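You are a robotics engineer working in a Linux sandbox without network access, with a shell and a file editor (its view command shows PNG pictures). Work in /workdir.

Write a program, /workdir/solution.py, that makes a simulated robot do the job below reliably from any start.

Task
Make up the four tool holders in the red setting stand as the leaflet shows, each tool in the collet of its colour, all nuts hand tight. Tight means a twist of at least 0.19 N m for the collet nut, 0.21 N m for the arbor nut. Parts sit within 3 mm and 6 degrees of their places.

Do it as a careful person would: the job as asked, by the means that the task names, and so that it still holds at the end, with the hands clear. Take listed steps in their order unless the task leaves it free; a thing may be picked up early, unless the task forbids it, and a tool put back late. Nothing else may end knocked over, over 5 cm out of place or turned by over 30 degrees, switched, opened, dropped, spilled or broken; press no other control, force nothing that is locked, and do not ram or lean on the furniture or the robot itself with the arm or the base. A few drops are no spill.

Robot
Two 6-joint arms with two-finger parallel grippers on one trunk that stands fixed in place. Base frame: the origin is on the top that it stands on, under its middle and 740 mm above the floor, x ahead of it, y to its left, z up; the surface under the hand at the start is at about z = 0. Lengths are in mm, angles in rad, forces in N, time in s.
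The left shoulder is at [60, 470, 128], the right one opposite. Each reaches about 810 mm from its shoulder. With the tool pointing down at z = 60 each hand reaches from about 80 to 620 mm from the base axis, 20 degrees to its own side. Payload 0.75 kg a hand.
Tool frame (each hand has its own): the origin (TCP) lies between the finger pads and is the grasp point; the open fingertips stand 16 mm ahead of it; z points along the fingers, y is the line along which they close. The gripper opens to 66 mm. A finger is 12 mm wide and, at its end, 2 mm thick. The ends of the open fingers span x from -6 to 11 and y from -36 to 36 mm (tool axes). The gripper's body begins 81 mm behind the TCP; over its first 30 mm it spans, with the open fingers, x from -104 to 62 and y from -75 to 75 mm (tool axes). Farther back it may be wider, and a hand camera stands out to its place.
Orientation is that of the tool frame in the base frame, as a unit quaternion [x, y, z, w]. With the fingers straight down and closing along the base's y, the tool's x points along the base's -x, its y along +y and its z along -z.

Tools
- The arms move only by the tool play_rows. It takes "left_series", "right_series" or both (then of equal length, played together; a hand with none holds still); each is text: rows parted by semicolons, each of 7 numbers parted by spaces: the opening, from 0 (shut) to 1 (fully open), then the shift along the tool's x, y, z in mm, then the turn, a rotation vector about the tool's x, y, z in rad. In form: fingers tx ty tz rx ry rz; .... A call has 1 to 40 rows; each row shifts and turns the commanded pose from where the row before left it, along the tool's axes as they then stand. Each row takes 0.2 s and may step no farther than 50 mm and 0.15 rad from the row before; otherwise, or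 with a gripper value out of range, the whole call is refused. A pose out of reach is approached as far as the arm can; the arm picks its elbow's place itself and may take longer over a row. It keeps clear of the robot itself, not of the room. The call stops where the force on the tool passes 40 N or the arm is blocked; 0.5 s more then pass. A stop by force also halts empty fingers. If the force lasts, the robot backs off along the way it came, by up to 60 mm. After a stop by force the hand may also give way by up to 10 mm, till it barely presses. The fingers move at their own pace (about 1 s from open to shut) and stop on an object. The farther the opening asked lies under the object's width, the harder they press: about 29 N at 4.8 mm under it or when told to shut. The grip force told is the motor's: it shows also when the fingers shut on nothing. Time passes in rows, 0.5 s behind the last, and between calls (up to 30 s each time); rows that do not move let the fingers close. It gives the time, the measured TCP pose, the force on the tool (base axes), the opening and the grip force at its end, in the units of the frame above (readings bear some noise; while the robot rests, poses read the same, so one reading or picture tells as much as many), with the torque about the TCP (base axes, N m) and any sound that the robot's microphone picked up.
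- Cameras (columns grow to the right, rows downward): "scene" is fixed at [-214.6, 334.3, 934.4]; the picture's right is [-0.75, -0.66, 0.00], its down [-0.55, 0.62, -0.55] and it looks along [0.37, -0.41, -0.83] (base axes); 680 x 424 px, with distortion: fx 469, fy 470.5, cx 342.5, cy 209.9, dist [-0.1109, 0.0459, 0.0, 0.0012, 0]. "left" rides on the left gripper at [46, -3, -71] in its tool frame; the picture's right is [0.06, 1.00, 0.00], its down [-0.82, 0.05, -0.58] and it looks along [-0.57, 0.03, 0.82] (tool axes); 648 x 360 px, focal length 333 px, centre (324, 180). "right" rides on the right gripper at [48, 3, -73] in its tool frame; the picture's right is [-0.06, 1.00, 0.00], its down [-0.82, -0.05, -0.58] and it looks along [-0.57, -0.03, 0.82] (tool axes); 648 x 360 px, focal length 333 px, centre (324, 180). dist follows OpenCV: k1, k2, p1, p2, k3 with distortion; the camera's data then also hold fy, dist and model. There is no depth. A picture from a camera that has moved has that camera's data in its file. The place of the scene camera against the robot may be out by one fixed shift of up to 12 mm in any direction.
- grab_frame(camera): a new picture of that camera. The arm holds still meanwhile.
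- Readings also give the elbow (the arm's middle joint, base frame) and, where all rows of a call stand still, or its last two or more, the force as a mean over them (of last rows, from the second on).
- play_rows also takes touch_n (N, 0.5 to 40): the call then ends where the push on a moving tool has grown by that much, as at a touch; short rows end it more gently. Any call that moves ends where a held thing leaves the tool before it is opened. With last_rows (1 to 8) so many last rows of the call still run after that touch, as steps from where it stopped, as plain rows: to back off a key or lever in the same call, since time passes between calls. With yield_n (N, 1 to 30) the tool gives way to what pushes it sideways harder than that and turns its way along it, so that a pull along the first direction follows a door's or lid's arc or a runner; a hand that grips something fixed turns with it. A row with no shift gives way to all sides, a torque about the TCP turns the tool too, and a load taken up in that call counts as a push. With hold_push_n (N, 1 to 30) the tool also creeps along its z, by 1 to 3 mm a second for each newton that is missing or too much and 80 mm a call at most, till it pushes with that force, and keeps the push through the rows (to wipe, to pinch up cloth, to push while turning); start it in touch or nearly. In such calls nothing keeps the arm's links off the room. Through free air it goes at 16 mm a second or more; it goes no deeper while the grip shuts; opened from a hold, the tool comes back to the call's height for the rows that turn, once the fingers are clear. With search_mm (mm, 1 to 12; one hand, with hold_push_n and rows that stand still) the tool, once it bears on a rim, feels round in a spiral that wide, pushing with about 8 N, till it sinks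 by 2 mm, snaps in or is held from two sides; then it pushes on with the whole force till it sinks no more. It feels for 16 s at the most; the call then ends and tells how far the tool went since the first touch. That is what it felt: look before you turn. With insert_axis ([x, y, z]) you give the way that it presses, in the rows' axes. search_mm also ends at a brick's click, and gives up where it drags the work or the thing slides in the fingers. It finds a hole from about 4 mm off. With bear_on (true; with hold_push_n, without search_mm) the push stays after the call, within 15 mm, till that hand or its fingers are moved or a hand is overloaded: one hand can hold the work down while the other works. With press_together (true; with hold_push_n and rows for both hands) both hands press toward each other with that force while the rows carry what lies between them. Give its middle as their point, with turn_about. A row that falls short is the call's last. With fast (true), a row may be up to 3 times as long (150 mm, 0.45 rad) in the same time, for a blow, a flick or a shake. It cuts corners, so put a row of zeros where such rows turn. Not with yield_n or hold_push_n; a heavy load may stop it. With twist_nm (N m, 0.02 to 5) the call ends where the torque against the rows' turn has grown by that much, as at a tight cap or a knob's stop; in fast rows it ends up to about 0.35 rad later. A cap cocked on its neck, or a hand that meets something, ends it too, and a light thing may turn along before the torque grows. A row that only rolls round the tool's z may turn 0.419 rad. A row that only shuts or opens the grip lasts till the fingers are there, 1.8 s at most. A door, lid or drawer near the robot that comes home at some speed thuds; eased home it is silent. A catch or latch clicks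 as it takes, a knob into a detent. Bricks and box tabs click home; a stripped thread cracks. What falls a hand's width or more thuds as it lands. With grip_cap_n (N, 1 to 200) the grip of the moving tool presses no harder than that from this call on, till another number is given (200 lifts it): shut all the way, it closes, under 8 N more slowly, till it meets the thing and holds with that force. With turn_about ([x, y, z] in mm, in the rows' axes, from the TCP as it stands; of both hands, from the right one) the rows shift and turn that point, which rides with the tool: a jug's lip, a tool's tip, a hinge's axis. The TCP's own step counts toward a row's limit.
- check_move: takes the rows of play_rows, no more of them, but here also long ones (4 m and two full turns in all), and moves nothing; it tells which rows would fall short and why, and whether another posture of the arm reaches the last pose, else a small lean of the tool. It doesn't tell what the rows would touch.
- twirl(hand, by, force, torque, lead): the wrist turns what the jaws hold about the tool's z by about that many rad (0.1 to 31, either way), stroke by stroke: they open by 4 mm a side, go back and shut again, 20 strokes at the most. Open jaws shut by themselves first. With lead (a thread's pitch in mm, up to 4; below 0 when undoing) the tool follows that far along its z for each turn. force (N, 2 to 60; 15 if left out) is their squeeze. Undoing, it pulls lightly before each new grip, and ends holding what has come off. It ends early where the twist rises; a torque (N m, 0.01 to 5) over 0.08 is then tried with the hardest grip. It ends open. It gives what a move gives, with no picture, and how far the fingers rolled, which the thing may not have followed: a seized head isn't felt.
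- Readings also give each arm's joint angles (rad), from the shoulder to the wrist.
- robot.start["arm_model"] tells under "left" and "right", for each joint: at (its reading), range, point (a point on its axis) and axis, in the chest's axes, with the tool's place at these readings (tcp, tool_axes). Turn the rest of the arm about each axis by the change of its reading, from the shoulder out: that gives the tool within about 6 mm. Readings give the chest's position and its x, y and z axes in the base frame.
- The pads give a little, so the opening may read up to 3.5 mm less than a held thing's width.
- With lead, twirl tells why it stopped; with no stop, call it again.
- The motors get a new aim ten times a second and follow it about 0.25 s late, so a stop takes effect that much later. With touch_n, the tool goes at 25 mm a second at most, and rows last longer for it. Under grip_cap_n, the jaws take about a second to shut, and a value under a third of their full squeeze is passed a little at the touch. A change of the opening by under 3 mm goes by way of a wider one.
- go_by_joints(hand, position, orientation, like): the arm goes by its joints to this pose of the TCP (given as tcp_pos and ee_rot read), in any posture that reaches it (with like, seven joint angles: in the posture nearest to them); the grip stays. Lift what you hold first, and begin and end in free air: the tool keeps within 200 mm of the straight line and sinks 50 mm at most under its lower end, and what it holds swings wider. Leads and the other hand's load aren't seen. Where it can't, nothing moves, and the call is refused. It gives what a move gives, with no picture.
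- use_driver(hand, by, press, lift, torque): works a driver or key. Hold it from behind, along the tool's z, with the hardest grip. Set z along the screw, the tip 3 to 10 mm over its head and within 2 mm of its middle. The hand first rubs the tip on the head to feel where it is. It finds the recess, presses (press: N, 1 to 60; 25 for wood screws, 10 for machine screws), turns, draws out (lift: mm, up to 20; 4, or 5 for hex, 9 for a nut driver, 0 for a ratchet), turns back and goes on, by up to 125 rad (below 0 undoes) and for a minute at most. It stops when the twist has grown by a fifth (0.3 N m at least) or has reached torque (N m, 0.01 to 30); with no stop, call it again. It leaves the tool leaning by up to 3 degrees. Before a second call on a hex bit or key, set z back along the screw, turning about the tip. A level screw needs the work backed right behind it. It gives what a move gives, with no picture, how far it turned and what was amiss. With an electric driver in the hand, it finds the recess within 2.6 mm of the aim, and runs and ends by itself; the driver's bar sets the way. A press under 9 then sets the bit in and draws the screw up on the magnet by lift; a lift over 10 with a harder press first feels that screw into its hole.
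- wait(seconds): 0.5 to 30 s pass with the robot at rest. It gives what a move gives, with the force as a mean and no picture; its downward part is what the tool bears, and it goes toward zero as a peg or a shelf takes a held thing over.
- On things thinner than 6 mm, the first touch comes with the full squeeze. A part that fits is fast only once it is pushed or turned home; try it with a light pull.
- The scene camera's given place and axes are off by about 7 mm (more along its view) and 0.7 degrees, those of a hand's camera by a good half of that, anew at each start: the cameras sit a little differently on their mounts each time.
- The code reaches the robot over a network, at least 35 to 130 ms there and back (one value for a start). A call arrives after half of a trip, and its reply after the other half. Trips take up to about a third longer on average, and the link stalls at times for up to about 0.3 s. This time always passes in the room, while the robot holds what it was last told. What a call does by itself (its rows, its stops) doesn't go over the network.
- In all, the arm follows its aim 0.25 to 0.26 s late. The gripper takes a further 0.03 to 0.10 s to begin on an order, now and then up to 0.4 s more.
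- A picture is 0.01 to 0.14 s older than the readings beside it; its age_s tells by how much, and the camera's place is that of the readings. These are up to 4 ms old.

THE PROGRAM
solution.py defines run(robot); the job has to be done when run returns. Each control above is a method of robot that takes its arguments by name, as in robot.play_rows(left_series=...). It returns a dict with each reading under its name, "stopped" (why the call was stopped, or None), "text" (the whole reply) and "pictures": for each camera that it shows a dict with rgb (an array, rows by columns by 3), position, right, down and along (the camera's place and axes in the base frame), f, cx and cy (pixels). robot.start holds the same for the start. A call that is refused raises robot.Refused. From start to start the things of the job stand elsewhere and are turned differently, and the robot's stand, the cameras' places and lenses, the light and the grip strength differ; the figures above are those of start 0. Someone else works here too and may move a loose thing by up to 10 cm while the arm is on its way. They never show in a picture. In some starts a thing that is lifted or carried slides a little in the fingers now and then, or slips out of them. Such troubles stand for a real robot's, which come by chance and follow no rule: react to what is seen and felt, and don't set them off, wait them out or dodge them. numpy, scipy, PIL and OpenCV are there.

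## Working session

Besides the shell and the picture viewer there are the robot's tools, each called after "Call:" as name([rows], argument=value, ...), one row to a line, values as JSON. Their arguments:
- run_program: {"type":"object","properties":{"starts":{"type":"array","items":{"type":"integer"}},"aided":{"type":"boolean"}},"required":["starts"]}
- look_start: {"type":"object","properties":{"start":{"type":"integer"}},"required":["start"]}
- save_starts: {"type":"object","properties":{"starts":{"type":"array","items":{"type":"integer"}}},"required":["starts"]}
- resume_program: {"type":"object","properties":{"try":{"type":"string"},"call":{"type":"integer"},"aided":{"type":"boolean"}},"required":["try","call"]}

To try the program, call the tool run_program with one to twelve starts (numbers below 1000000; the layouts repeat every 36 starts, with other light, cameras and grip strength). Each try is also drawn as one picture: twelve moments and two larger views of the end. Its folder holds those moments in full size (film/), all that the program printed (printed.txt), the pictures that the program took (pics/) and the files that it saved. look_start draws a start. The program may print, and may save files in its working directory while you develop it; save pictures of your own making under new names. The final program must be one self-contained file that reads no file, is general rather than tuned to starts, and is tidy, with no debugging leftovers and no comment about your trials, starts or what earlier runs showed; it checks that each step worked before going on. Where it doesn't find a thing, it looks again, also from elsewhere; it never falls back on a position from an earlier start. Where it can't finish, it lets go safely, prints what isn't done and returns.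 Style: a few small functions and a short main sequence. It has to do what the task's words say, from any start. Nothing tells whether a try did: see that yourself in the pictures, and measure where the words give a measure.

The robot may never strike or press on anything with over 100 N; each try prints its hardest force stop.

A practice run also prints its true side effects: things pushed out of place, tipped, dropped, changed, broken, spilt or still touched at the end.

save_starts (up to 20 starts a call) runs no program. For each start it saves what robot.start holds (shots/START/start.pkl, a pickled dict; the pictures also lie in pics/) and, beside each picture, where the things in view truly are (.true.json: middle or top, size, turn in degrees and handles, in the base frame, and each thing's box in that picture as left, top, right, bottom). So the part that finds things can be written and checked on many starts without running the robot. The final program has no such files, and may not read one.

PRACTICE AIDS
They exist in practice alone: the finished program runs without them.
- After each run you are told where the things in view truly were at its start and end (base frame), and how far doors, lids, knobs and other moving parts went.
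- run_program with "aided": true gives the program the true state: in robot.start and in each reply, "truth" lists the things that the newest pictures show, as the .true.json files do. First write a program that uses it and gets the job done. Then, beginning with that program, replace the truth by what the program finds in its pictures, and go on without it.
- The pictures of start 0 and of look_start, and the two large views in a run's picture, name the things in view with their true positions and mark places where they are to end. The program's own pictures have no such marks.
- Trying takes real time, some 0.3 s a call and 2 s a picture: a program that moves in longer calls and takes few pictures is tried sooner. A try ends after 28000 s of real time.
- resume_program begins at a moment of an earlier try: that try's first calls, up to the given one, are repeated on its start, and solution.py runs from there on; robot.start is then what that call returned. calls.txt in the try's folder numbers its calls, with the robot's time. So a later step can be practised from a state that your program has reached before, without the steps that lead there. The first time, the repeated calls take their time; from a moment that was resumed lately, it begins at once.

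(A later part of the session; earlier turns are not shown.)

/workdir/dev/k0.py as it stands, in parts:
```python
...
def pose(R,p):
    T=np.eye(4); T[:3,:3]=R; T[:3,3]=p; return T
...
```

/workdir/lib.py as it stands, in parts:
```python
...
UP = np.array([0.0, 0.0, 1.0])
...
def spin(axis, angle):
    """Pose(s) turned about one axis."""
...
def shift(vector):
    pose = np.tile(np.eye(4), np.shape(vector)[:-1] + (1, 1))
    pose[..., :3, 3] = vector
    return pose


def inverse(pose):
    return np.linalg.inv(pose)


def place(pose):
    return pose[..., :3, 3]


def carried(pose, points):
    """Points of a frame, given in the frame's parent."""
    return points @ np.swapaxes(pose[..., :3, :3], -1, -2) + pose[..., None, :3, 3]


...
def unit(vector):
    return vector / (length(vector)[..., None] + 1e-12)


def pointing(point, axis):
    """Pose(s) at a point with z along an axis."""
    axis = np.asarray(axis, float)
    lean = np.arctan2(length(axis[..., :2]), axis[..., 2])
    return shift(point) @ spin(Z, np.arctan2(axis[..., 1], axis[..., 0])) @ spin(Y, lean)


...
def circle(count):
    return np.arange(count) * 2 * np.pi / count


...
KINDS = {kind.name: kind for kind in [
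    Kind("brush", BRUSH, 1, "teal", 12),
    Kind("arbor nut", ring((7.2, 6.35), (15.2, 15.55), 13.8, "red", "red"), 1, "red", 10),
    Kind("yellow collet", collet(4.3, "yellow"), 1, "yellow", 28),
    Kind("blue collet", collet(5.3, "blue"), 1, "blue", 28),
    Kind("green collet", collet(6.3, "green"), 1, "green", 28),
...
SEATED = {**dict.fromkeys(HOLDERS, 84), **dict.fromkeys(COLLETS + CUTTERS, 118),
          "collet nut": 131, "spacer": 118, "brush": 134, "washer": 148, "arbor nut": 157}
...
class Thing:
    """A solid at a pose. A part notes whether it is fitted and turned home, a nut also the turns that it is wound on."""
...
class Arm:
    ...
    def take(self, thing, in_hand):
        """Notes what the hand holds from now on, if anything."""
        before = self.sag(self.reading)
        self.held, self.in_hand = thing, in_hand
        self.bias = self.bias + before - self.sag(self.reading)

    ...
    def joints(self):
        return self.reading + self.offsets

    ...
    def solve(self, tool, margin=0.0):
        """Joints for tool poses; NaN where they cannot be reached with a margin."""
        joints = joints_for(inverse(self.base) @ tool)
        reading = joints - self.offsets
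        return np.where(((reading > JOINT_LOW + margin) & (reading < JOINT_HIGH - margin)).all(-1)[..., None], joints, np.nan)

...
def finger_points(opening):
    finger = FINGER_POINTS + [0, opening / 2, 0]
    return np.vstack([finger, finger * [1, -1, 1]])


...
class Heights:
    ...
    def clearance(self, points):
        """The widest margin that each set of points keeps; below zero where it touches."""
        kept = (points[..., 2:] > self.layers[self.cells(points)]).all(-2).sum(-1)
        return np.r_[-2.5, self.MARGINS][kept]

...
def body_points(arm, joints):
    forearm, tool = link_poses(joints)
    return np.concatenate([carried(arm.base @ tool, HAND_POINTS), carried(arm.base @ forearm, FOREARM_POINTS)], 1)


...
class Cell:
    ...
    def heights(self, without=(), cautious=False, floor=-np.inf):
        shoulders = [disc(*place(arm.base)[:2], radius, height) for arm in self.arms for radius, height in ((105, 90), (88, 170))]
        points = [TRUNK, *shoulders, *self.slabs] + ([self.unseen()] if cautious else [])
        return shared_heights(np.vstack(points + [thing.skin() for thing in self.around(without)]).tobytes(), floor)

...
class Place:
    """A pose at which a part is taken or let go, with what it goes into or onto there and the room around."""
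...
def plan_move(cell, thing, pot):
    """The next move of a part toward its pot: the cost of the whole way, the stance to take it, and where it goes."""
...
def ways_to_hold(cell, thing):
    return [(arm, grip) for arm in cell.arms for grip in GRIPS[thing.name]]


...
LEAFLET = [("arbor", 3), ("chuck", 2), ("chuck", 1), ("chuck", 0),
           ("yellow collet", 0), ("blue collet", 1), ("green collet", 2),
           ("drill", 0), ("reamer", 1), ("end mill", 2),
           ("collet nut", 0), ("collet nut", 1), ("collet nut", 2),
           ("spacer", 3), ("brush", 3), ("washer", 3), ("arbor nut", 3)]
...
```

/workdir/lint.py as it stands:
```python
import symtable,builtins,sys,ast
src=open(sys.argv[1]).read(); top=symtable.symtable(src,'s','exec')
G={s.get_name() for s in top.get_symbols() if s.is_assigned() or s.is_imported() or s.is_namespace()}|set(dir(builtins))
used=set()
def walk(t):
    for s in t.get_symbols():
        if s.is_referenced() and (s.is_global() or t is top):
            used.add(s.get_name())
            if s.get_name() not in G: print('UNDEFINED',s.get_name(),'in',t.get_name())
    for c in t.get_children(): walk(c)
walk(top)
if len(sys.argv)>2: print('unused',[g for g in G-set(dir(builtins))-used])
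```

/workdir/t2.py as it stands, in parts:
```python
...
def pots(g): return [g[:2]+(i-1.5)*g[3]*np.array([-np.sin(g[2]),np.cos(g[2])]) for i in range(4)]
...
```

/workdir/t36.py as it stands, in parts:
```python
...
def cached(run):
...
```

```bash
cd /workdir && cat > t102.py <<'EOF'
from t36 import *
run='032_start68'; cell,sv,views=cached(run); so=KINDS['yellow collet'].solid
done=[Thing(n,KINDS[n].solid,cell.pots[p].pose@shift(SEATED[n]*UP)) for n,p in LEAFLET[:4]]
for d in done: d.fitted=True
print([place(p.pose) for p in cell.pots])
for p,ax in (([292.61,46.32,22.52],[-0.98,-0.19,0.05]),([317.15,54.41,21.79],[-0.93,-0.37,0.09]),([282,46.32,22.52],[-0.98,-0.19,0.05])):
    t=Thing('yellow collet',so,pointing(np.array(p,float),unit(np.array(ax)))); cell.things=done+[t]
    print('centre',t.centre)
    where=Place(cell,t,t.pose,55)
    for arm,grip in ways_to_hold(cell,t):
        tools = where.pose @ spin(Z, circle(48)) @ inverse(grip.in_hand); joints=arm.solve(tools,0.1)
        ok=~np.isnan(joints[:, 0]) & (np.abs(tools[:, Z, Y]) < 0.45) & (tools[:, Z, Z] < 0.1)
        if ok.any():
            b=where.heights.clearance(body_points(arm,joints[ok])); f=where.heights.clearance(carried(tools[ok],finger_points(grip.width+7)))
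            k=np.argmax(np.minimum(b,f+2.5)+0.01*b)
            if b[k]>0: print('   ',arm.side,grip.height,round(np.degrees(grip.tilt)),'body',b[k],'finger',f[k],tools[ok][k][:3,Z].round(2))
    t0=time.time(); c,take,wh=plan_move(cell,t,cell.pots[0]); print('plan',c,take and take.cost)
EOF
python t102.py
```

```text
[array([288.72, 255.43,   0.  ]), array([287.72, 170.44,   0.  ]), array([286.71,  85.44,   0.  ]), array([285.7 ,   0.45,   0.  ])]
centre [276.04  43.11  23.37]
    left 31 -36 body 15.0 finger -2.5 [ 0.81 -0.07 -0.58]
    left 31 48 body 5.0 finger -2.5 [ 0.62  0.12 -0.78]
    left 31 -48 body 10.0 finger -2.5 [ 0.64  0.02 -0.77]
    left 26 45 body 10.0 finger -2.5 [ 0.66  0.13 -0.74]
    left 26 -45 body 15.0 finger -2.5 [ 0.68  0.04 -0.74]
    left 26 60 body 5.0 finger -2.5 [ 0.45  0.09 -0.89]
    left 26 -60 body 5.0 finger -2.5 [ 0.45  0.09 -0.89]
    left 26 -35 body 15.0 finger -2.5 [ 0.74  0.37 -0.57]
    left 26 45 body 15.0 finger -2.5 [ 0.68  0.04 -0.74]
    left 26 -45 body 15.0 finger -2.5 [ 0.68  0.04 -0.74]
    left 16 -125 body 2.5 finger -2.5 [-0.6  -0.12 -0.79]
    left 16 135 body 5.0 finger -2.5 [-0.73 -0.14 -0.67]
    left 16 -135 body 2.5 finger -2.5 [-0.75 -0.05 -0.66]
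    left 16 145 body 15.0 finger -2.5 [-0.83 -0.16 -0.53]
    right 31 -36 body 10.0 finger -2.5 [ 0.72  0.37 -0.58]
    right 31 48 body 5.0 finger -2.5 [ 0.62  0.12 -0.78]
    right 31 -48 body 10.0 finger -2.5 [ 0.64  0.02 -0.77]
    right 26 45 body 10.0 finger -2.5 [ 0.66  0.13 -0.74]
    right 26 -45 body 15.0 finger -2.5 [ 0.68  0.04 -0.74]
    right 26 60 body 5.0 finger -2.5 [ 0.45  0.09 -0.89]
    right 26 -60 body 5.0 finger -2.5 [ 0.45  0.09 -0.89]
    right 26 -35 body 15.0 finger -2.5 [ 0.74  0.37 -0.57]
    right 26 45 body 15.0 finger -2.5 [ 0.68  0.04 -0.74]
    right 26 -45 body 15.0 finger -2.5 [ 0.68  0.04 -0.74]
plan inf None
centre [301.51  48.19  23.3 ]
    left 31 -24 body 10.0 finger -2.5 [ 0.83  0.27 -0.48]
    left 31 -36 body 5.0 finger -2.5 [ 0.79  0.07 -0.61]
    left 26 -45 body 2.5 finger -2.5 [ 0.7  -0.01 -0.71]
    left 26 35 body 5.0 finger -2.5 [ 0.74  0.21 -0.64]
    left 26 -35 body 10.0 finger -2.5 [ 0.8   0.08 -0.6 ]
    left 26 -45 body 5.0 finger -2.5 [ 0.7  -0.01 -0.71]
    left 16 125 body 10.0 finger -2.5 [-0.71  0.06 -0.7 ]
    left 16 -125 body 10.0 finger -2.5 [-0.71  0.06 -0.7 ]
    left 16 135 body 25.0 finger -2.5 [-0.78 -0.11 -0.62]
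    left 16 -135 body 10.0 finger -2.5 [-0.71 -0.28 -0.64]
    left 16 145 body 25.0 finger -2.5 [-0.81 -0.32 -0.5 ]
    right 31 -24 body 10.0 finger -2.5 [ 0.83  0.27 -0.48]
    right 31 -36 body 5.0 finger -2.5 [ 0.79  0.07 -0.61]
    right 26 -45 body 2.5 finger -2.5 [ 0.7  -0.01 -0.71]
    right 26 35 body 5.0 finger -2.5 [ 0.74  0.21 -0.64]
    right 26 -35 body 10.0 finger -2.5 [ 0.8   0.08 -0.6 ]
    right 26 -45 body 5.0 finger -2.5 [ 0.7  -0.01 -0.71]
plan inf None
centre [265.43  43.11  23.37]
    left 31 -36 body 10.0 finger -2.5 [ 0.72  0.37 -0.58]
    left 31 48 body 15.0 finger -2.5 [ 0.64  0.02 -0.77]
    left 31 -48 body 15.0 finger -2.5 [ 0.64  0.02 -0.77]
    left 26 45 body 15.0 finger -2.5 [ 0.66  0.13 -0.74]
    left 26 -45 body 15.0 finger -2.5 [ 0.66  0.13 -0.74]
    left 26 60 body 5.0 finger -2.5 [ 0.45  0.09 -0.89]
    left 26 -60 body 10.0 finger -2.5 [ 0.45  0.09 -0.89]
    left 26 -35 body 10.0 finger -2.5 [ 0.74  0.37 -0.57]
    left 26 45 body 15.0 finger 0.0 [ 0.66  0.13 -0.74]
    left 26 -45 body 15.0 finger 0.0 [ 0.66  0.13 -0.74]
    left 16 145 body 10.0 finger -2.5 [-0.86 -0.02 -0.51]
    right 31 -36 body 10.0 finger -2.5 [ 0.72  0.37 -0.58]
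    right 31 48 body 15.0 finger -2.5 [ 0.64  0.02 -0.77]
    right 31 -48 body 15.0 finger -2.5 [ 0.64  0.02 -0.77]
    right 26 45 body 15.0 finger -2.5 [ 0.66  0.13 -0.74]
    right 26 -45 body 15.0 finger -2.5 [ 0.66  0.13 -0.74]
    right 26 60 body 5.0 finger -2.5 [ 0.45  0.09 -0.89]
    right 26 -60 body 10.0 finger -2.5 [ 0.45  0.09 -0.89]
    right 26 -35 body 10.0 finger -2.5 [ 0.74  0.37 -0.57]
    right 26 45 body 15.0 finger 0.0 [ 0.66  0.13 -0.74]
    right 26 -45 body 15.0 finger 0.0 [ 0.66  0.13 -0.74]
plan 24.0860165472356 16.695986117451618
```

```bash
cd /workdir && ls && wc -l src/*.py && cat build.sh ed.py && cat dev/r9.py
```

```text
build.sh
crop.py
ctx.sh
dev
ed.py
final.py
last.sh
lg.sh
lib.py
lint.py
loads.py
mont.py
off.py
pics
rect.py
runs
shots
show.py
showlog.py
solution.py
src
start0
summ.py
t1.py
t10.py
t100.py
t101.py
t102.py
t11.py
t12.py
t13.py
t14.py
t15.py
t16.py
t17.py
t18.py
t19.py
t2.py
t20.py
t21.py
t22.py
t23.py
t24.py
t25.py
t26.py
t27.py
t28.py
t29.py
t3.py
t30.py
t31.py
t32.py
t33.py
t34.py
t35.py
t36.py
t37.py
t38.py
t39.py
t4.py
t40.py
t41.py
t42.py
t43.py
t44.py
t45.py
t46.py
t47.py
t48.py
t49.py
t5.py
t50.py
t51.py
t52.py
t53.py
t54.py
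t55.py
t56.py
t57.py
t58.py
t59.py
t6.py
t60.py
t61.py
t62.py
t63.py
t64.py
t65.py
t66.py
t67.py
t68.py
t69.py
t7.py
t70.py
t71.py
t72.py
t73.py
t74.py
t75.py
t76.py
t77.py
t78.py
t79.py
t8.py
t80.py
t81.py
t82.py
t83.py
t84.py
t85.py
t86.py
t87.py
t88.py
t89.py
t9.py
t90.py
t91.py
t92.py
t93.py
t94.py
t95.py
t96.py
t97.py
t98.py
t99.py
tmp
truths.py
   108 src/a_geometry.py
   242 src/b_solids.py
   224 src/c_vision.py
   226 src/d_arm.py
   219 src/e_room.py
   297 src/f_cell.py
    95 src/g_find.py
   280 src/h_parts.py
   266 src/i_plan.py
   560 src/j_work.py
  2517 total
#!/bin/sh
cd /workdir; cat src/[a-z]_*.py > lib.py; cat lib.py dev/hooks.py "$@" > solution.py; python lint.py solution.py
def sub(f,a,b,n=1):
    f=f if '/' in f else __import__('glob').glob('src/%s_*.py'%f)[0]
    s=open(f).read(); assert a in s,(f,a); open(f,'w').write(s.replace(a,b,n))
def between(f,a,b,new):
    """replaces from the start of a up to (not including) b"""
    f=f if '/' in f else __import__('glob').glob('src/%s_*.py'%f)[0]
    s=open(f).read(); i=s.index(a); j=len(s) if b is None else s.index(b,i+1); open(f,'w').write(s[:i]+new+s[j:])
run=guarded(run)
```

```bash
cd /workdir && cat src/a_*.py src/d_*.py
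```

```text
"""Makes up the four tool holders in the red setting stand.

Both arms first calibrate their joints and hand cameras on the stand and survey the table. Each part is then
looked at from close by, carried to its place in the leaflet's order and checked there.
Lengths are in mm, angles in rad. A pose is a 4 x 4 matrix; a part's z runs along its axis, upward when fitted.
"""
from contextlib import suppress
from functools import cached_property, lru_cache
from itertools import combinations_with_replacement

import cv2
import numpy as np
from scipy.optimize import least_squares
from scipy.spatial.transform import Rotation
from scipy.stats import gmean

X, Y, Z = 0, 1, 2
UP = np.array([0.0, 0.0, 1.0])


class Trouble(Exception):
    """A step did not work."""


class Lost(Exception):
    """A part that is needed is nowhere to be found."""


# ---------------------------------------------------------------- poses

def spin(axis, angle):
    """Pose(s) turned about one axis."""
    i, j = (axis + 1) % 3, (axis + 2) % 3
    pose = np.zeros(np.shape(angle) + (4, 4))
    pose[..., axis, axis] = pose[..., 3, 3] = 1
    pose[..., i, i] = pose[..., j, j] = np.cos(angle)
    pose[..., j, i] = np.sin(angle)
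    pose[..., i, j] = -np.sin(angle)
    return pose


def shift(vector):
    pose = np.tile(np.eye(4), np.shape(vector)[:-1] + (1, 1))
    pose[..., :3, 3] = vector
    return pose


def inverse(pose):
    return np.linalg.inv(pose)


def place(pose):
    return pose[..., :3, 3]


def carried(pose, points):
    """Points of a frame, given in the frame's parent."""
    return points @ np.swapaxes(pose[..., :3, :3], -1, -2) + pose[..., None, :3, 3]


def to_twist(pose):
    """A pose as rotation vector and shift."""
    return np.concatenate([Rotation.from_matrix(pose[..., :3, :3]).as_rotvec(), place(pose)], -1)


def from_twist(twist):
    pose = shift(twist[..., 3:])
    pose[..., :3, :3] = Rotation.from_rotvec(twist[..., :3]).as_matrix()
    return pose


def length(vector):
    return np.linalg.norm(vector, axis=-1)


def unit(vector):
    return vector / (length(vector)[..., None] + 1e-12)


def pointing(point, axis):
    """Pose(s) at a point with z along an axis."""
    axis = np.asarray(axis, float)
    lean = np.arctan2(length(axis[..., :2]), axis[..., 2])
    return shift(point) @ spin(Z, np.arctan2(axis[..., 1], axis[..., 0])) @ spin(Y, lean)


def grid(*axes):
    """All combinations of the given values, one per row."""
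    return np.stack(np.meshgrid(*axes, indexing="ij"), -1).reshape(-1, len(axes)).astype(float)


def span(low, high, step):
    return np.linspace(low, high, int(np.ceil(abs(high - low) / step)) + 1)


def circle(count):
    return np.arange(count) * 2 * np.pi / count


def spread(rows, count):
    """So many of the rows, as far from each other as can be by their first three columns."""
    chosen, distance = [0], length(rows[:, :3] - rows[0, :3])
    while len(chosen) < count:
        chosen.append(distance.argmax())
        distance = np.minimum(distance, length(rows[:, :3] - rows[chosen[-1], :3]))
    return rows[chosen]


# ---------------------------------------------------------------- arms

UPPER_ARM, FOREARM, HAND = np.array([59.55, 0, 300.0]), 300.0, 199.9
ELBOW_SET = np.arctan2(UPPER_ARM[X], UPPER_ARM[Z])
# The joints stay in these ranges, clear of their stops, a straight elbow and a straight wrist.
JOINT_LOW = np.array([-2.2, -1.6, 0.42, -2.9, 0.2, -2.95])
JOINT_HIGH = np.array([2.2, 1.17, 2.9, 2.9, 2.14, 2.95])
# By friction each joint trails its command by so much, and by a share of its sag on top.
FRICTION, LOAD_FRICTION = np.array([0.004, 0.002, 0.007, 0.002, 0.002, 0.004]), np.array([0, 0.62, 0.15, 0, 0, 0])
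STIFFNESS = np.array([43.0, 265.0, 227.0, 40.0, 37.0, 20.0])   # N m for each rad
OPEN = 66.0


def link_poses(joints):
    """Poses of the forearm and of the tool in the shoulder's frame."""
    q = np.moveaxis(joints, -1, 0)
    forearm = spin(Z, q[0]) @ spin(Y, q[1]) @ shift(UPPER_ARM) @ spin(Y, q[2])
    return forearm, forearm @ shift(FOREARM * UP) @ spin(Z, q[3]) @ spin(Y, q[4]) @ spin(Z, q[5]) @ shift(HAND * UP)


def joints_for(tool):
    """Joints for tool poses in the shoulder's frame; NaN where the wrist is out of reach."""
    wrist = place(tool) - HAND * tool[..., :3, Z]
    out, upper = length(wrist[..., :2]), length(UPPER_ARM)
    cosine = (length(wrist) ** 2 - upper ** 2 - FOREARM ** 2) / (2 * upper * FOREARM)
    bend = np.arccos(np.where((np.abs(cosine) < 1) & (out > 90), cosine, np.nan))
    waist = np.arctan2(wrist[..., Y], wrist[..., X])
    lean = np.arctan2(out, wrist[..., Z]) - np.arctan2(FOREARM * np.sin(bend), upper + FOREARM * np.cos(bend))
    m = spin(Y, -lean - bend) @ spin(Z, -waist) @ tool
    return np.stack([waist, lean - ELBOW_SET, bend + ELBOW_SET, np.arctan2(m[..., 1, 2], m[..., 0, 2]),
                     np.arccos(np.clip(m[..., 2, 2], -1, 1)), np.arctan2(m[..., 2, 1], -m[..., 2, 0])], -1)


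def sag(joints):
    """How far gravity pulls the joints beyond their commands."""
    q = np.moveaxis(joints, -1, 0)
    upper, fore = np.sin(q[1] + ELBOW_SET), np.sin(q[1] + q[2])
    pitch = np.cos(q[1] + q[2]) * np.cos(q[3]) * np.sin(q[4]) + fore * np.cos(q[4])
    return np.stack([0 * fore, 0.010 * upper + 0.009 * fore + 0.003 * pitch, 0.012 * fore + 0.004 * pitch,
                     0 * fore, 0.006 * pitch, 0 * fore], -1)


def sag_by_load(joints, middle):
    """How far each newton of a load at a point of the tool's frame pulls the joints."""
    nudged = joints[..., None, :] + 0.001 * np.eye(7, 6)
    height = carried(link_poses(nudged)[1], middle[None])[..., 0, Z]
    return (height[..., 6:] - height[..., :6]) / STIFFNESS


def straight(start, end, step=12.0):
    """Poses from one to another along a line, the first left out."""
    twist = to_twist(inverse(start) @ end)
    count = int(max(length(twist[3:]) / step, length(twist[:3]) / 0.148)) + 1
    return start @ from_twist(np.linspace(0, 1, count + 1)[1:, None] * twist)


class Arm:
    """One arm with its gripper and camera. Poses and joints are the true ones, as far as the calibration knows them."""

    def __init__(self, robot, side):
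        self.robot, self.side = robot, side
        self.sign = 1 if side == "left" else -1
        self.built_shoulder = np.add(robot.start["arm_model"][side]["point"][1], robot.start["chest position"])
        self.read(robot.start)
        picture = robot.start["pictures"][side]
        camera = shift(picture["position"])
        camera[:3, :3] = Rotation.from_matrix(np.transpose([picture["right"], picture["down"], picture["along"]])).as_matrix()
        self.built_mount = inverse(self.told) @ camera
        self.lens = Lens(picture)
        self.set_errors(np.zeros(15))
        self.opening = OPEN
        self.held, self.in_hand, self.grip = None, None, None
        self.mishaps = np.zeros((0, 6))
        self.forget_command()

    def set_errors(self, errors):
        """Takes the joints' offsets (6), the twist of the camera on its mount (6) and the shoulder's shift (3)."""
        self.errors, self.offsets = errors, errors[:6]
        self.mount = self.built_mount @ from_twist(errors[6:12])
        self.base = shift(self.built_shoulder + errors[12:])

    def read(self, reply):
        self.angles = reply[self.side + "_joint angles"]
        self.reading = np.delete(self.angles, 2) * [-self.sign, 1, 1, -self.sign, 1, -self.sign]
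        self.told = shift(reply[self.side + "_tcp_pos"])
        self.told[:3, :3] = Rotation.from_quat(reply[self.side + "_ee_rot"]).as_matrix()
        self.gap, self.torque = reply[self.side + "_finger_gap"], np.array(reply[self.side + "_ft_torque"])
        return reply

    def sag(self, joints):
        if self.held is None:
            return sag(joints)
        return sag(joints) + WEIGHTS.get(self.held.name, 0.5) * sag_by_load(joints, self.held.at(self.in_hand).centre)

    def friction(self, joints):
        return FRICTION + LOAD_FRICTION * np.abs(self.sag(joints))

    def take(self, thing, in_hand):
        """Notes what the hand holds from now on, if anything."""
        before = self.sag(self.reading)
        self.held, self.in_hand = thing, in_hand
        self.bias = self.bias + before - self.sag(self.reading)

    def forget_command(self):
        """After a stop or a push the robot's command is about the one that holds the arm where it is."""
        self.command_known, self.bias = False, -self.sag(self.reading)
        self.command = self.reading + self.bias

    def renew_command(self):
        """Gives the robot a known command that holds the arm where it is. This needs free air around the hand."""
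        command = self.reading - self.sag(self.reading)
        goal = self.told @ inverse(link_poses(self.reading)[1]) @ link_poses(command)[1]
        with suppress(self.robot.Refused):
            self.read(self.robot.go_by_joints(hand=self.side, position=place(goal).tolist(), like=list(self.angles),
                                              orientation=Rotation.from_matrix(goal[:3, :3]).as_quat().tolist()))
            self.command, self.command_known, self.bias = command, True, -self.sag(self.reading)

    def holds(self):
        """Whether the fingers are shut on something as wide as their grip expects."""
        return self.opening == 0 and self.grip.width - 5.5 < self.gap < self.grip.width + 3

    @property
    def load(self):
        """The held part, where it is now."""
        return self.held.at(self.tool @ self.in_hand)

    @property
    def joints(self):
        return self.reading + self.offsets

    @property
    def tool(self):
        return self.tool_at(self.joints)

    def tool_at(self, joints):
        return self.base @ link_poses(joints)[1]

    def solve(self, tool, margin=0.0):
        """Joints for tool poses; NaN where they cannot be reached with a margin."""
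        joints = joints_for(inverse(self.base) @ tool)
        reading = joints - self.offsets
        return np.where(((reading > JOINT_LOW + margin) & (reading < JOINT_HIGH - margin)).all(-1)[..., None], joints, np.nan)

    def row(self, step=np.zeros(6)):
        return " ".join(f"{value:.5f}" for value in (self.opening / OPEN, *step[3:], *step[:3]))

    def rows(self, poses):
        return [self.row(step) for step in to_twist(inverse(poses[:-1]) @ poses[1:])]

    def commanded_poses(self, commands):
        """Poses that lead through commanded joints in steps that are small enough for a row."""
        poses = [link_poses(self.command)[1]]
        for pose in link_poses(commands)[1]:
            poses.extend(straight(poses[-1], pose, 49.0))
        return np.array(poses)

    def allowed(self, poses):
        """Whether the robot finds the way through commanded poses in reach and clear of its own body."""
        rows = self.rows(poses[np.unique(np.linspace(0, len(poses) - 1, 41).astype(int))])
        try:
            return "every row is in reach" in self.robot.check_move(**{self.side + "_series": ";".join(rows)})["text"]
        except self.robot.Refused:
            return False

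    def play(self, rows, **options):
        for first in range(0, len(rows), 40):
            try:
                reply = self.read(self.robot.play_rows(**{self.side + "_series": ";".join(rows[first:first + 40])}, **options))
            except self.robot.Refused as refusal:
                self.forget_command()
                raise Trouble("a move of the %s arm was refused" % self.side) from refusal
            if reply["stopped"]:
                break
        if reply["stopped"] or "hold_push_n" in options:
            self.forget_command()
        return reply

    def commands_for(self, path):
        """Commands that take the arm through joints, leading each joint by its friction."""
        path = np.vstack([self.joints, path]) - self.offsets
        leads = [np.clip((self.command - self.reading - self.bias) / self.friction(self.reading), -1, 1)]
        for step in np.diff(path, axis=0):
            leads.append(np.where(np.abs(step) > 0.001, np.sign(step), leads[-1]))
        return (path + self.bias + self.sag(self.reading) - self.sag(path) + leads * self.friction(path))[1:], leads[-1]

    def follow(self, path, free=True):
        """Moves through joints and tells whether it got there. In free air the joints' pull is learned anew."""
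        start, (commands, lead) = self.reading, self.commands_for(path)
        poses = self.commanded_poses(commands)
        if not self.allowed(poses) or self.play(self.rows(poses))["stopped"]:
            self.mishaps = np.vstack([self.mishaps, path[-1]])
            return False
        self.command = commands[-1]
        self.bias = self.bias + self.sag(start) - self.sag(self.reading)
        lag, friction = self.command - self.reading, self.friction(self.reading)
        if free:
            moved = ((self.reading - start) * lead > 0.002) | (np.abs(self.reading - start) > 0.03)
            self.bias = np.clip(np.where(moved, (self.bias + lag - lead * friction) / 2, self.bias), lag - friction, lag + friction)
        return np.abs(lag).max() < 0.25

    def shunned(self, joints):
        """A cost for postures near those at which something went wrong."""
        return 8 * np.exp(-(length(joints[:, None] - self.mishaps) / 0.3) ** 2).sum(1)

    def look(self):
        picture = self.robot.grab_frame(camera=self.side)["pictures"][self.side]
        return View(self, np.ascontiguousarray(picture["rgb"]), self.reading, self.gap)

    def roll(self, angle, step=0.4, **options):
        """Turns the tool about its own axis. Tells whether it was stopped."""
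        count = int(abs(angle) / step) + 1
        self.command = self.command + angle * np.eye(6)[5]
        return bool(self.play([self.row(np.r_[0, 0, angle / count, 0, 0, 0])] * count, **options)["stopped"])

    def set_opening(self, opening):
        self.opening = float(np.clip(opening, 0, OPEN))
        self.play([self.row()])

    def release(self, opening):
        """Opens the fingers, once the arm neither presses nor pulls."""
        poses = self.commanded_poses((self.reading + self.bias)[None])
        self.command = self.reading + self.bias
        self.play(self.rows(poses))
        self.set_opening(opening)
```

```bash
cd /workdir && cat src/e_*.py
```

```text
# ---------------------------------------------------------------- free space and travel

def box(low, high, step=15):
    """Points on the faces of a box."""
    points = grid(*[span(a, b, step) for a, b in zip(low, high)])
    return points[((points == low) | (points == high)).any(1)]


HAND_POINTS = np.vstack([box((-24, -75, -100), (24, 75, -80), 17),      # rail
                         box((36, -18, -92), (62, 18, -68), 18),        # camera
                         box((-118, -27, -134), (-45, 27, -98), 19),    # bracket
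                         [(45 * np.cos(a), 45 * np.sin(a), z) for a in circle(8) for z in (-140, -180, -220)]])
FINGER_POINTS = np.array([(x, y, z) for z in (16, 8, 0, -10, -22, -35, -48, -60, -72) for wide in [min(1, (16 - z) / 64)]
                          for x in span(-3 - 23 * wide, 9 + 17 * wide, 14) for y in span(0, 3 + 22 * wide, 14)])


def finger_points(opening):
    finger = FINGER_POINTS + [0, opening / 2, 0]
    return np.vstack([finger, finger * [1, -1, 1]])


FOREARM_POINTS = np.array([(40 * np.cos(a), 40 * np.sin(a), z) for a in circle(6) for z in span(100, 300, 50)])


class Heights:
    """How high the table and all that stands on it rise, widened by several margins. None is kept from a given floor."""
    CELL, CORNER, SHAPE = 2.5, np.array([-300.0, -1000.0]), (500, 800)
    MARGINS = np.array([0, 2.5, 5, 10, 15, 25])

    def __init__(self, points, floor=-np.inf):
        top = np.zeros(self.SHAPE, np.float32)
        np.maximum.at(top, self.cells(points), points[:, Z].astype(np.float32))
        top = cv2.morphologyEx(top, cv2.MORPH_CLOSE, np.ones((3, 3), np.uint8))
        ground = np.minimum(top, floor)
        top[top <= floor] = -99
        layers = [top]
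        for more in np.diff(self.MARGINS):
            size = 2 * int(more / self.CELL) + 1
            layers.append(cv2.dilate(layers[-1], cv2.getStructuringElement(cv2.MORPH_ELLIPSE, (size, size))) + np.float32(more))
        self.layers = np.maximum(np.dstack(layers), ground[..., None])

    def cells(self, points):
        index = np.clip(np.round((points[..., :2] - self.CORNER) / self.CELL), 0, np.array(self.SHAPE) - 1).astype(int)
        return index[..., 0], index[..., 1]

    def top(self, points):
        return self.layers[(*self.cells(points), 0)]

    def clearance(self, points):
        """The widest margin that each set of points keeps; below zero where it touches."""
        kept = (points[..., 2:] > self.layers[self.cells(points)]).all(-2).sum(-1)
        return np.r_[-2.5, self.MARGINS][kept]

    def hides(self, eye, points):
        """Whether something stands between the eye and each point."""
        line = points[..., None, :] + np.linspace(0.04, 0.8, 20)[:, None] * (eye - points)[..., None, :]
        return (line[..., Z] < self.top(line)).any(-1)


@lru_cache(maxsize=3)
def shared_heights(packed_points, floor):
    return Heights(np.frombuffer(packed_points).reshape(-1, 3), floor)


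def disc(x, y, radius, height):
    points = grid(span(-radius, radius, 4), span(-radius, radius, 4), [height])
    return points[length(points[:, :2]) <= radius] + [x, y, 0]


def body_points(arm, joints):
    forearm, tool = link_poses(joints)
    return np.concatenate([carried(arm.base @ tool, HAND_POINTS), carried(arm.base @ forearm, FOREARM_POINTS)], 1)


def arm_clearance(arm, heights, joints, opening, load=np.zeros((0, 3))):
    """Clearance of the forearm, the hand and the points of a load (in the tool's frame) at each of the joints."""
    ahead = np.vstack([finger_points(opening), load])
    return np.concatenate([np.minimum(heights.clearance(body_points(arm, part)), heights.clearance(carried(arm.tool_at(part), ahead)))
                           for part in np.array_split(joints, len(joints) // 200 + 1)])


def foot_gap(arm, joints):
    """How far the commanded hand stays out of the zone that the robot keeps free around the arm's own foot."""
    points = carried(link_poses(joints - arm.offsets - sag(joints))[1], grid([0], [-41, 41], [-66, -33]))
    return np.hypot(np.maximum(length(points[..., :2]) - 80, 0), np.maximum(points[..., Z] + 52, 0)).min(-1) - 56


def joint_line(corners, step=0.04):
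    return np.vstack([corners[:1]] + [np.linspace(a, b, int(np.abs(b - a).max() / step) + 2)[1:] for a, b in zip(corners, corners[1:])])


def paced(path, pace):
    """The joints of a path that lie a row apart; a pace of 1 is the full speed."""
    poses = link_poses(path)[1]
    steps = to_twist(inverse(poses[:-1]) @ poses[1:])
    effort = np.r_[0, np.cumsum(np.maximum(length(steps[:, :3]) / 0.13, length(steps[:, 3:]) / 43) + 1e-9)]
    marks = np.linspace(0, effort[-1], int(effort[-1] / pace) + 2)[1:]
    return np.transpose([np.interp(marks, effort, column) for column in path.T])


def raised(arm, joints, rise):
    """The same wrist, drawn up and in."""
    tool = arm.tool_at(joints)
    inward = unit((place(arm.base) - place(tool)) * [1, 1, 0])
    options = arm.solve(shift(rise * UP + np.arange(0, 200, 15)[:, None] * inward) @ tool)
    options = options[options[:, 2] > min(0.8, joints[2])]
    return options[0] if len(options) else joints


def ways(arm, goal):
    """Yields ways to the joints as lists of corners: first the direct ones, then some roundabout ones."""
    start, rng = arm.joints, np.random.default_rng(len(arm.mishaps))
    yield [start, goal]
    for rise in (40, 90, 160):
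        first, last = raised(arm, start, rise), raised(arm, goal, rise)
        yield [start, first, last, goal]
        yield [start, first, raised(arm, (first + last) / 2, rise), last, goal]
        yield [start, first, *[np.r_[joints[0], -0.5, 1.5, joints[3:]] for joints in (first, last)], last, goal]
    for _ in range(40):
        first, last = (raised(arm, joints, rng.uniform(20, 160)) for joints in (start, goal))
        middle = first + rng.uniform() * (last - first) + rng.normal([0, -0.3, -0.2, 0, 0, 0], [0.3, 0.3, 0.3, 0.4, 0.4, 0.4])
        yield [start, first, np.clip(middle, JOINT_LOW + [0.1, 0.1, 0.35, 0.1, 0.1, 0.1], JOINT_HIGH - 0.1), last, goal]


def steered(arm, joints, point, goals):
    """The joints, with those of the shoulder and the elbow changed so that a point of the tool's frame comes near the goals."""
    for _ in range(5):
        places = carried(arm.tool_at(joints[:, None] + 0.001 * np.eye(4, 6, -1)), point[None])[:, :, 0]
        slopes = (places[:, 1:] - places[:, :1]) / 0.001
        step = np.linalg.solve(slopes @ slopes.swapaxes(1, 2) + 50 ** 2 * np.eye(3), slopes @ (goals - places[:, 0])[..., None])
        joints[:, :3] = np.clip(joints[:, :3] + np.clip(step[..., 0], -0.4, 0.4), JOINT_LOW[:3] + 0.15, JOINT_HIGH[:3] - 0.1)
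    return joints


def low_ways(arm, goal):
    """Yields ways on which the held part keeps low, however the wrist turns meanwhile."""
    point, rng = arm.held.at(arm.in_hand).centre, np.random.default_rng(len(arm.mishaps))
    ends, share = carried(arm.tool_at(np.array([arm.joints, goal])), point[None])[:, 0], np.linspace(0, 1, 7)[:, None]
    for boldness in np.linspace(0.2, 2, 120):
        first, last = ends + boldness * rng.exponential(50, (2, 1)) * UP
        line = first + share * (last - first) + boldness * np.sin(np.pi * share) * [*rng.normal(0, 60, 2), rng.exponential(50)]
        timing = share ** np.exp(np.r_[0, 0, 0, rng.normal(0, 0.6, 3)])
        yield [arm.joints, *steered(arm, arm.joints + timing * (goal - arm.joints), point, line), goal]


def carrying_cost(arm, path):
    """A part is best carried low and by a short way, so that it cannot fall far."""
    height = carried(arm.tool_at(path) @ arm.in_hand, np.zeros((1, 3)))[:, 0, Z]
    return height.max() + height.mean() + len(path)


def routes(arm, heights, goal):
    """Yields paths to the joints that keep clear of everything: those with room to spare, then the tight ones."""
    load, paths, tight = np.zeros((0, 3)), (joint_line(np.array(corners)) for corners in ways(arm, goal)), []
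    if arm.held is not None:
        load = carried(arm.in_hand, arm.held.solid.skin[::15])
        paths = sorted([*paths, *(joint_line(np.array(corners)) for corners in low_ways(arm, goal))], key=lambda path: carrying_cost(arm, path))
    for path in paths:
        kept = arm_clearance(arm, heights, path, max(arm.gap, arm.opening), load)
        tool = place(arm.tool_at(path))
        away = length(tool - tool[0]), length(tool - tool[-1])
        wanted = np.minimum(25, np.minimum(kept[0] + away[0] / 5, kept[-1] + away[1] / 5))
        shortfall = np.maximum(wanted - 5 - kept, 0).sum()
        if shortfall == 0:
            yield path
        elif not np.any((kept < 0) & (wanted > 15)):
            tight.append((shortfall + 30 * np.sum(kept < 0) + len(path) / 5, path))
    yield from (path for _, path in sorted(tight, key=lambda entry: entry[0])[:5])


def travel(arm, heights, goal, pace=1.0):
    if not arm.command_known:
        arm.renew_command()
    arm.bias = -arm.sag(arm.reading)
    for path in routes(arm, heights, goal):
        path = paced(path, pace)
        if arm.allowed(arm.commanded_poses(arm.commands_for(path)[0])):
            if arm.follow(path):
                return
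            raise Trouble("the %s arm was stopped on its way" % arm.side)
    arm.mishaps = np.vstack([arm.mishaps, goal])
    raise Trouble("there is no free way for the %s arm" % arm.side)


def glide(arm, goal, step=15.0, free=True):
    """Moves the tool along a line."""
    path = arm.solve(straight(arm.tool, goal, step))
    if np.isnan(path).any() or np.abs(np.diff(np.vstack([arm.joints, path]), axis=0)).max() > 0.8:
        arm.mishaps = np.vstack([arm.mishaps, arm.joints])
        raise Trouble("the %s arm cannot reach" % arm.side)
    if not arm.follow(path, free):
        raise Trouble("the %s hand was stopped" % arm.side)


def settle(arm, goal, tolerance=1.0, point=np.zeros(3), step=15.0):
    """Brings the tool to a pose in free air, correcting till a point of its frame is in place.

    Height counts half. Returns how far off the point stays.
    """
    misses = []
    for _ in range(8):
        glide(arm, goal, step)
        misses.append(carried(arm.tool, point[None])[0] - carried(goal, point[None])[0])
        blocked = len(misses) > 2 and length(misses[-1]) > 4 and length(np.ptp(misses[-3:], axis=0)) < 2
        if blocked or length(misses[-1] * [1, 1, 0.5]) < tolerance:
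            break
    dbg("settle", len(misses), misses[-1])
    return length(misses[-1] * [1, 1, 0.5])


def descend(arm):
    """Lowers the hand till it, or what it holds, rests on something."""
    for _ in range(30):
        height = arm.tool[Z, 3]
        glide(arm, shift(-12 * UP) @ arm.tool, 6, free=False)
        if arm.tool[Z, 3] > height - 4:
            return
```

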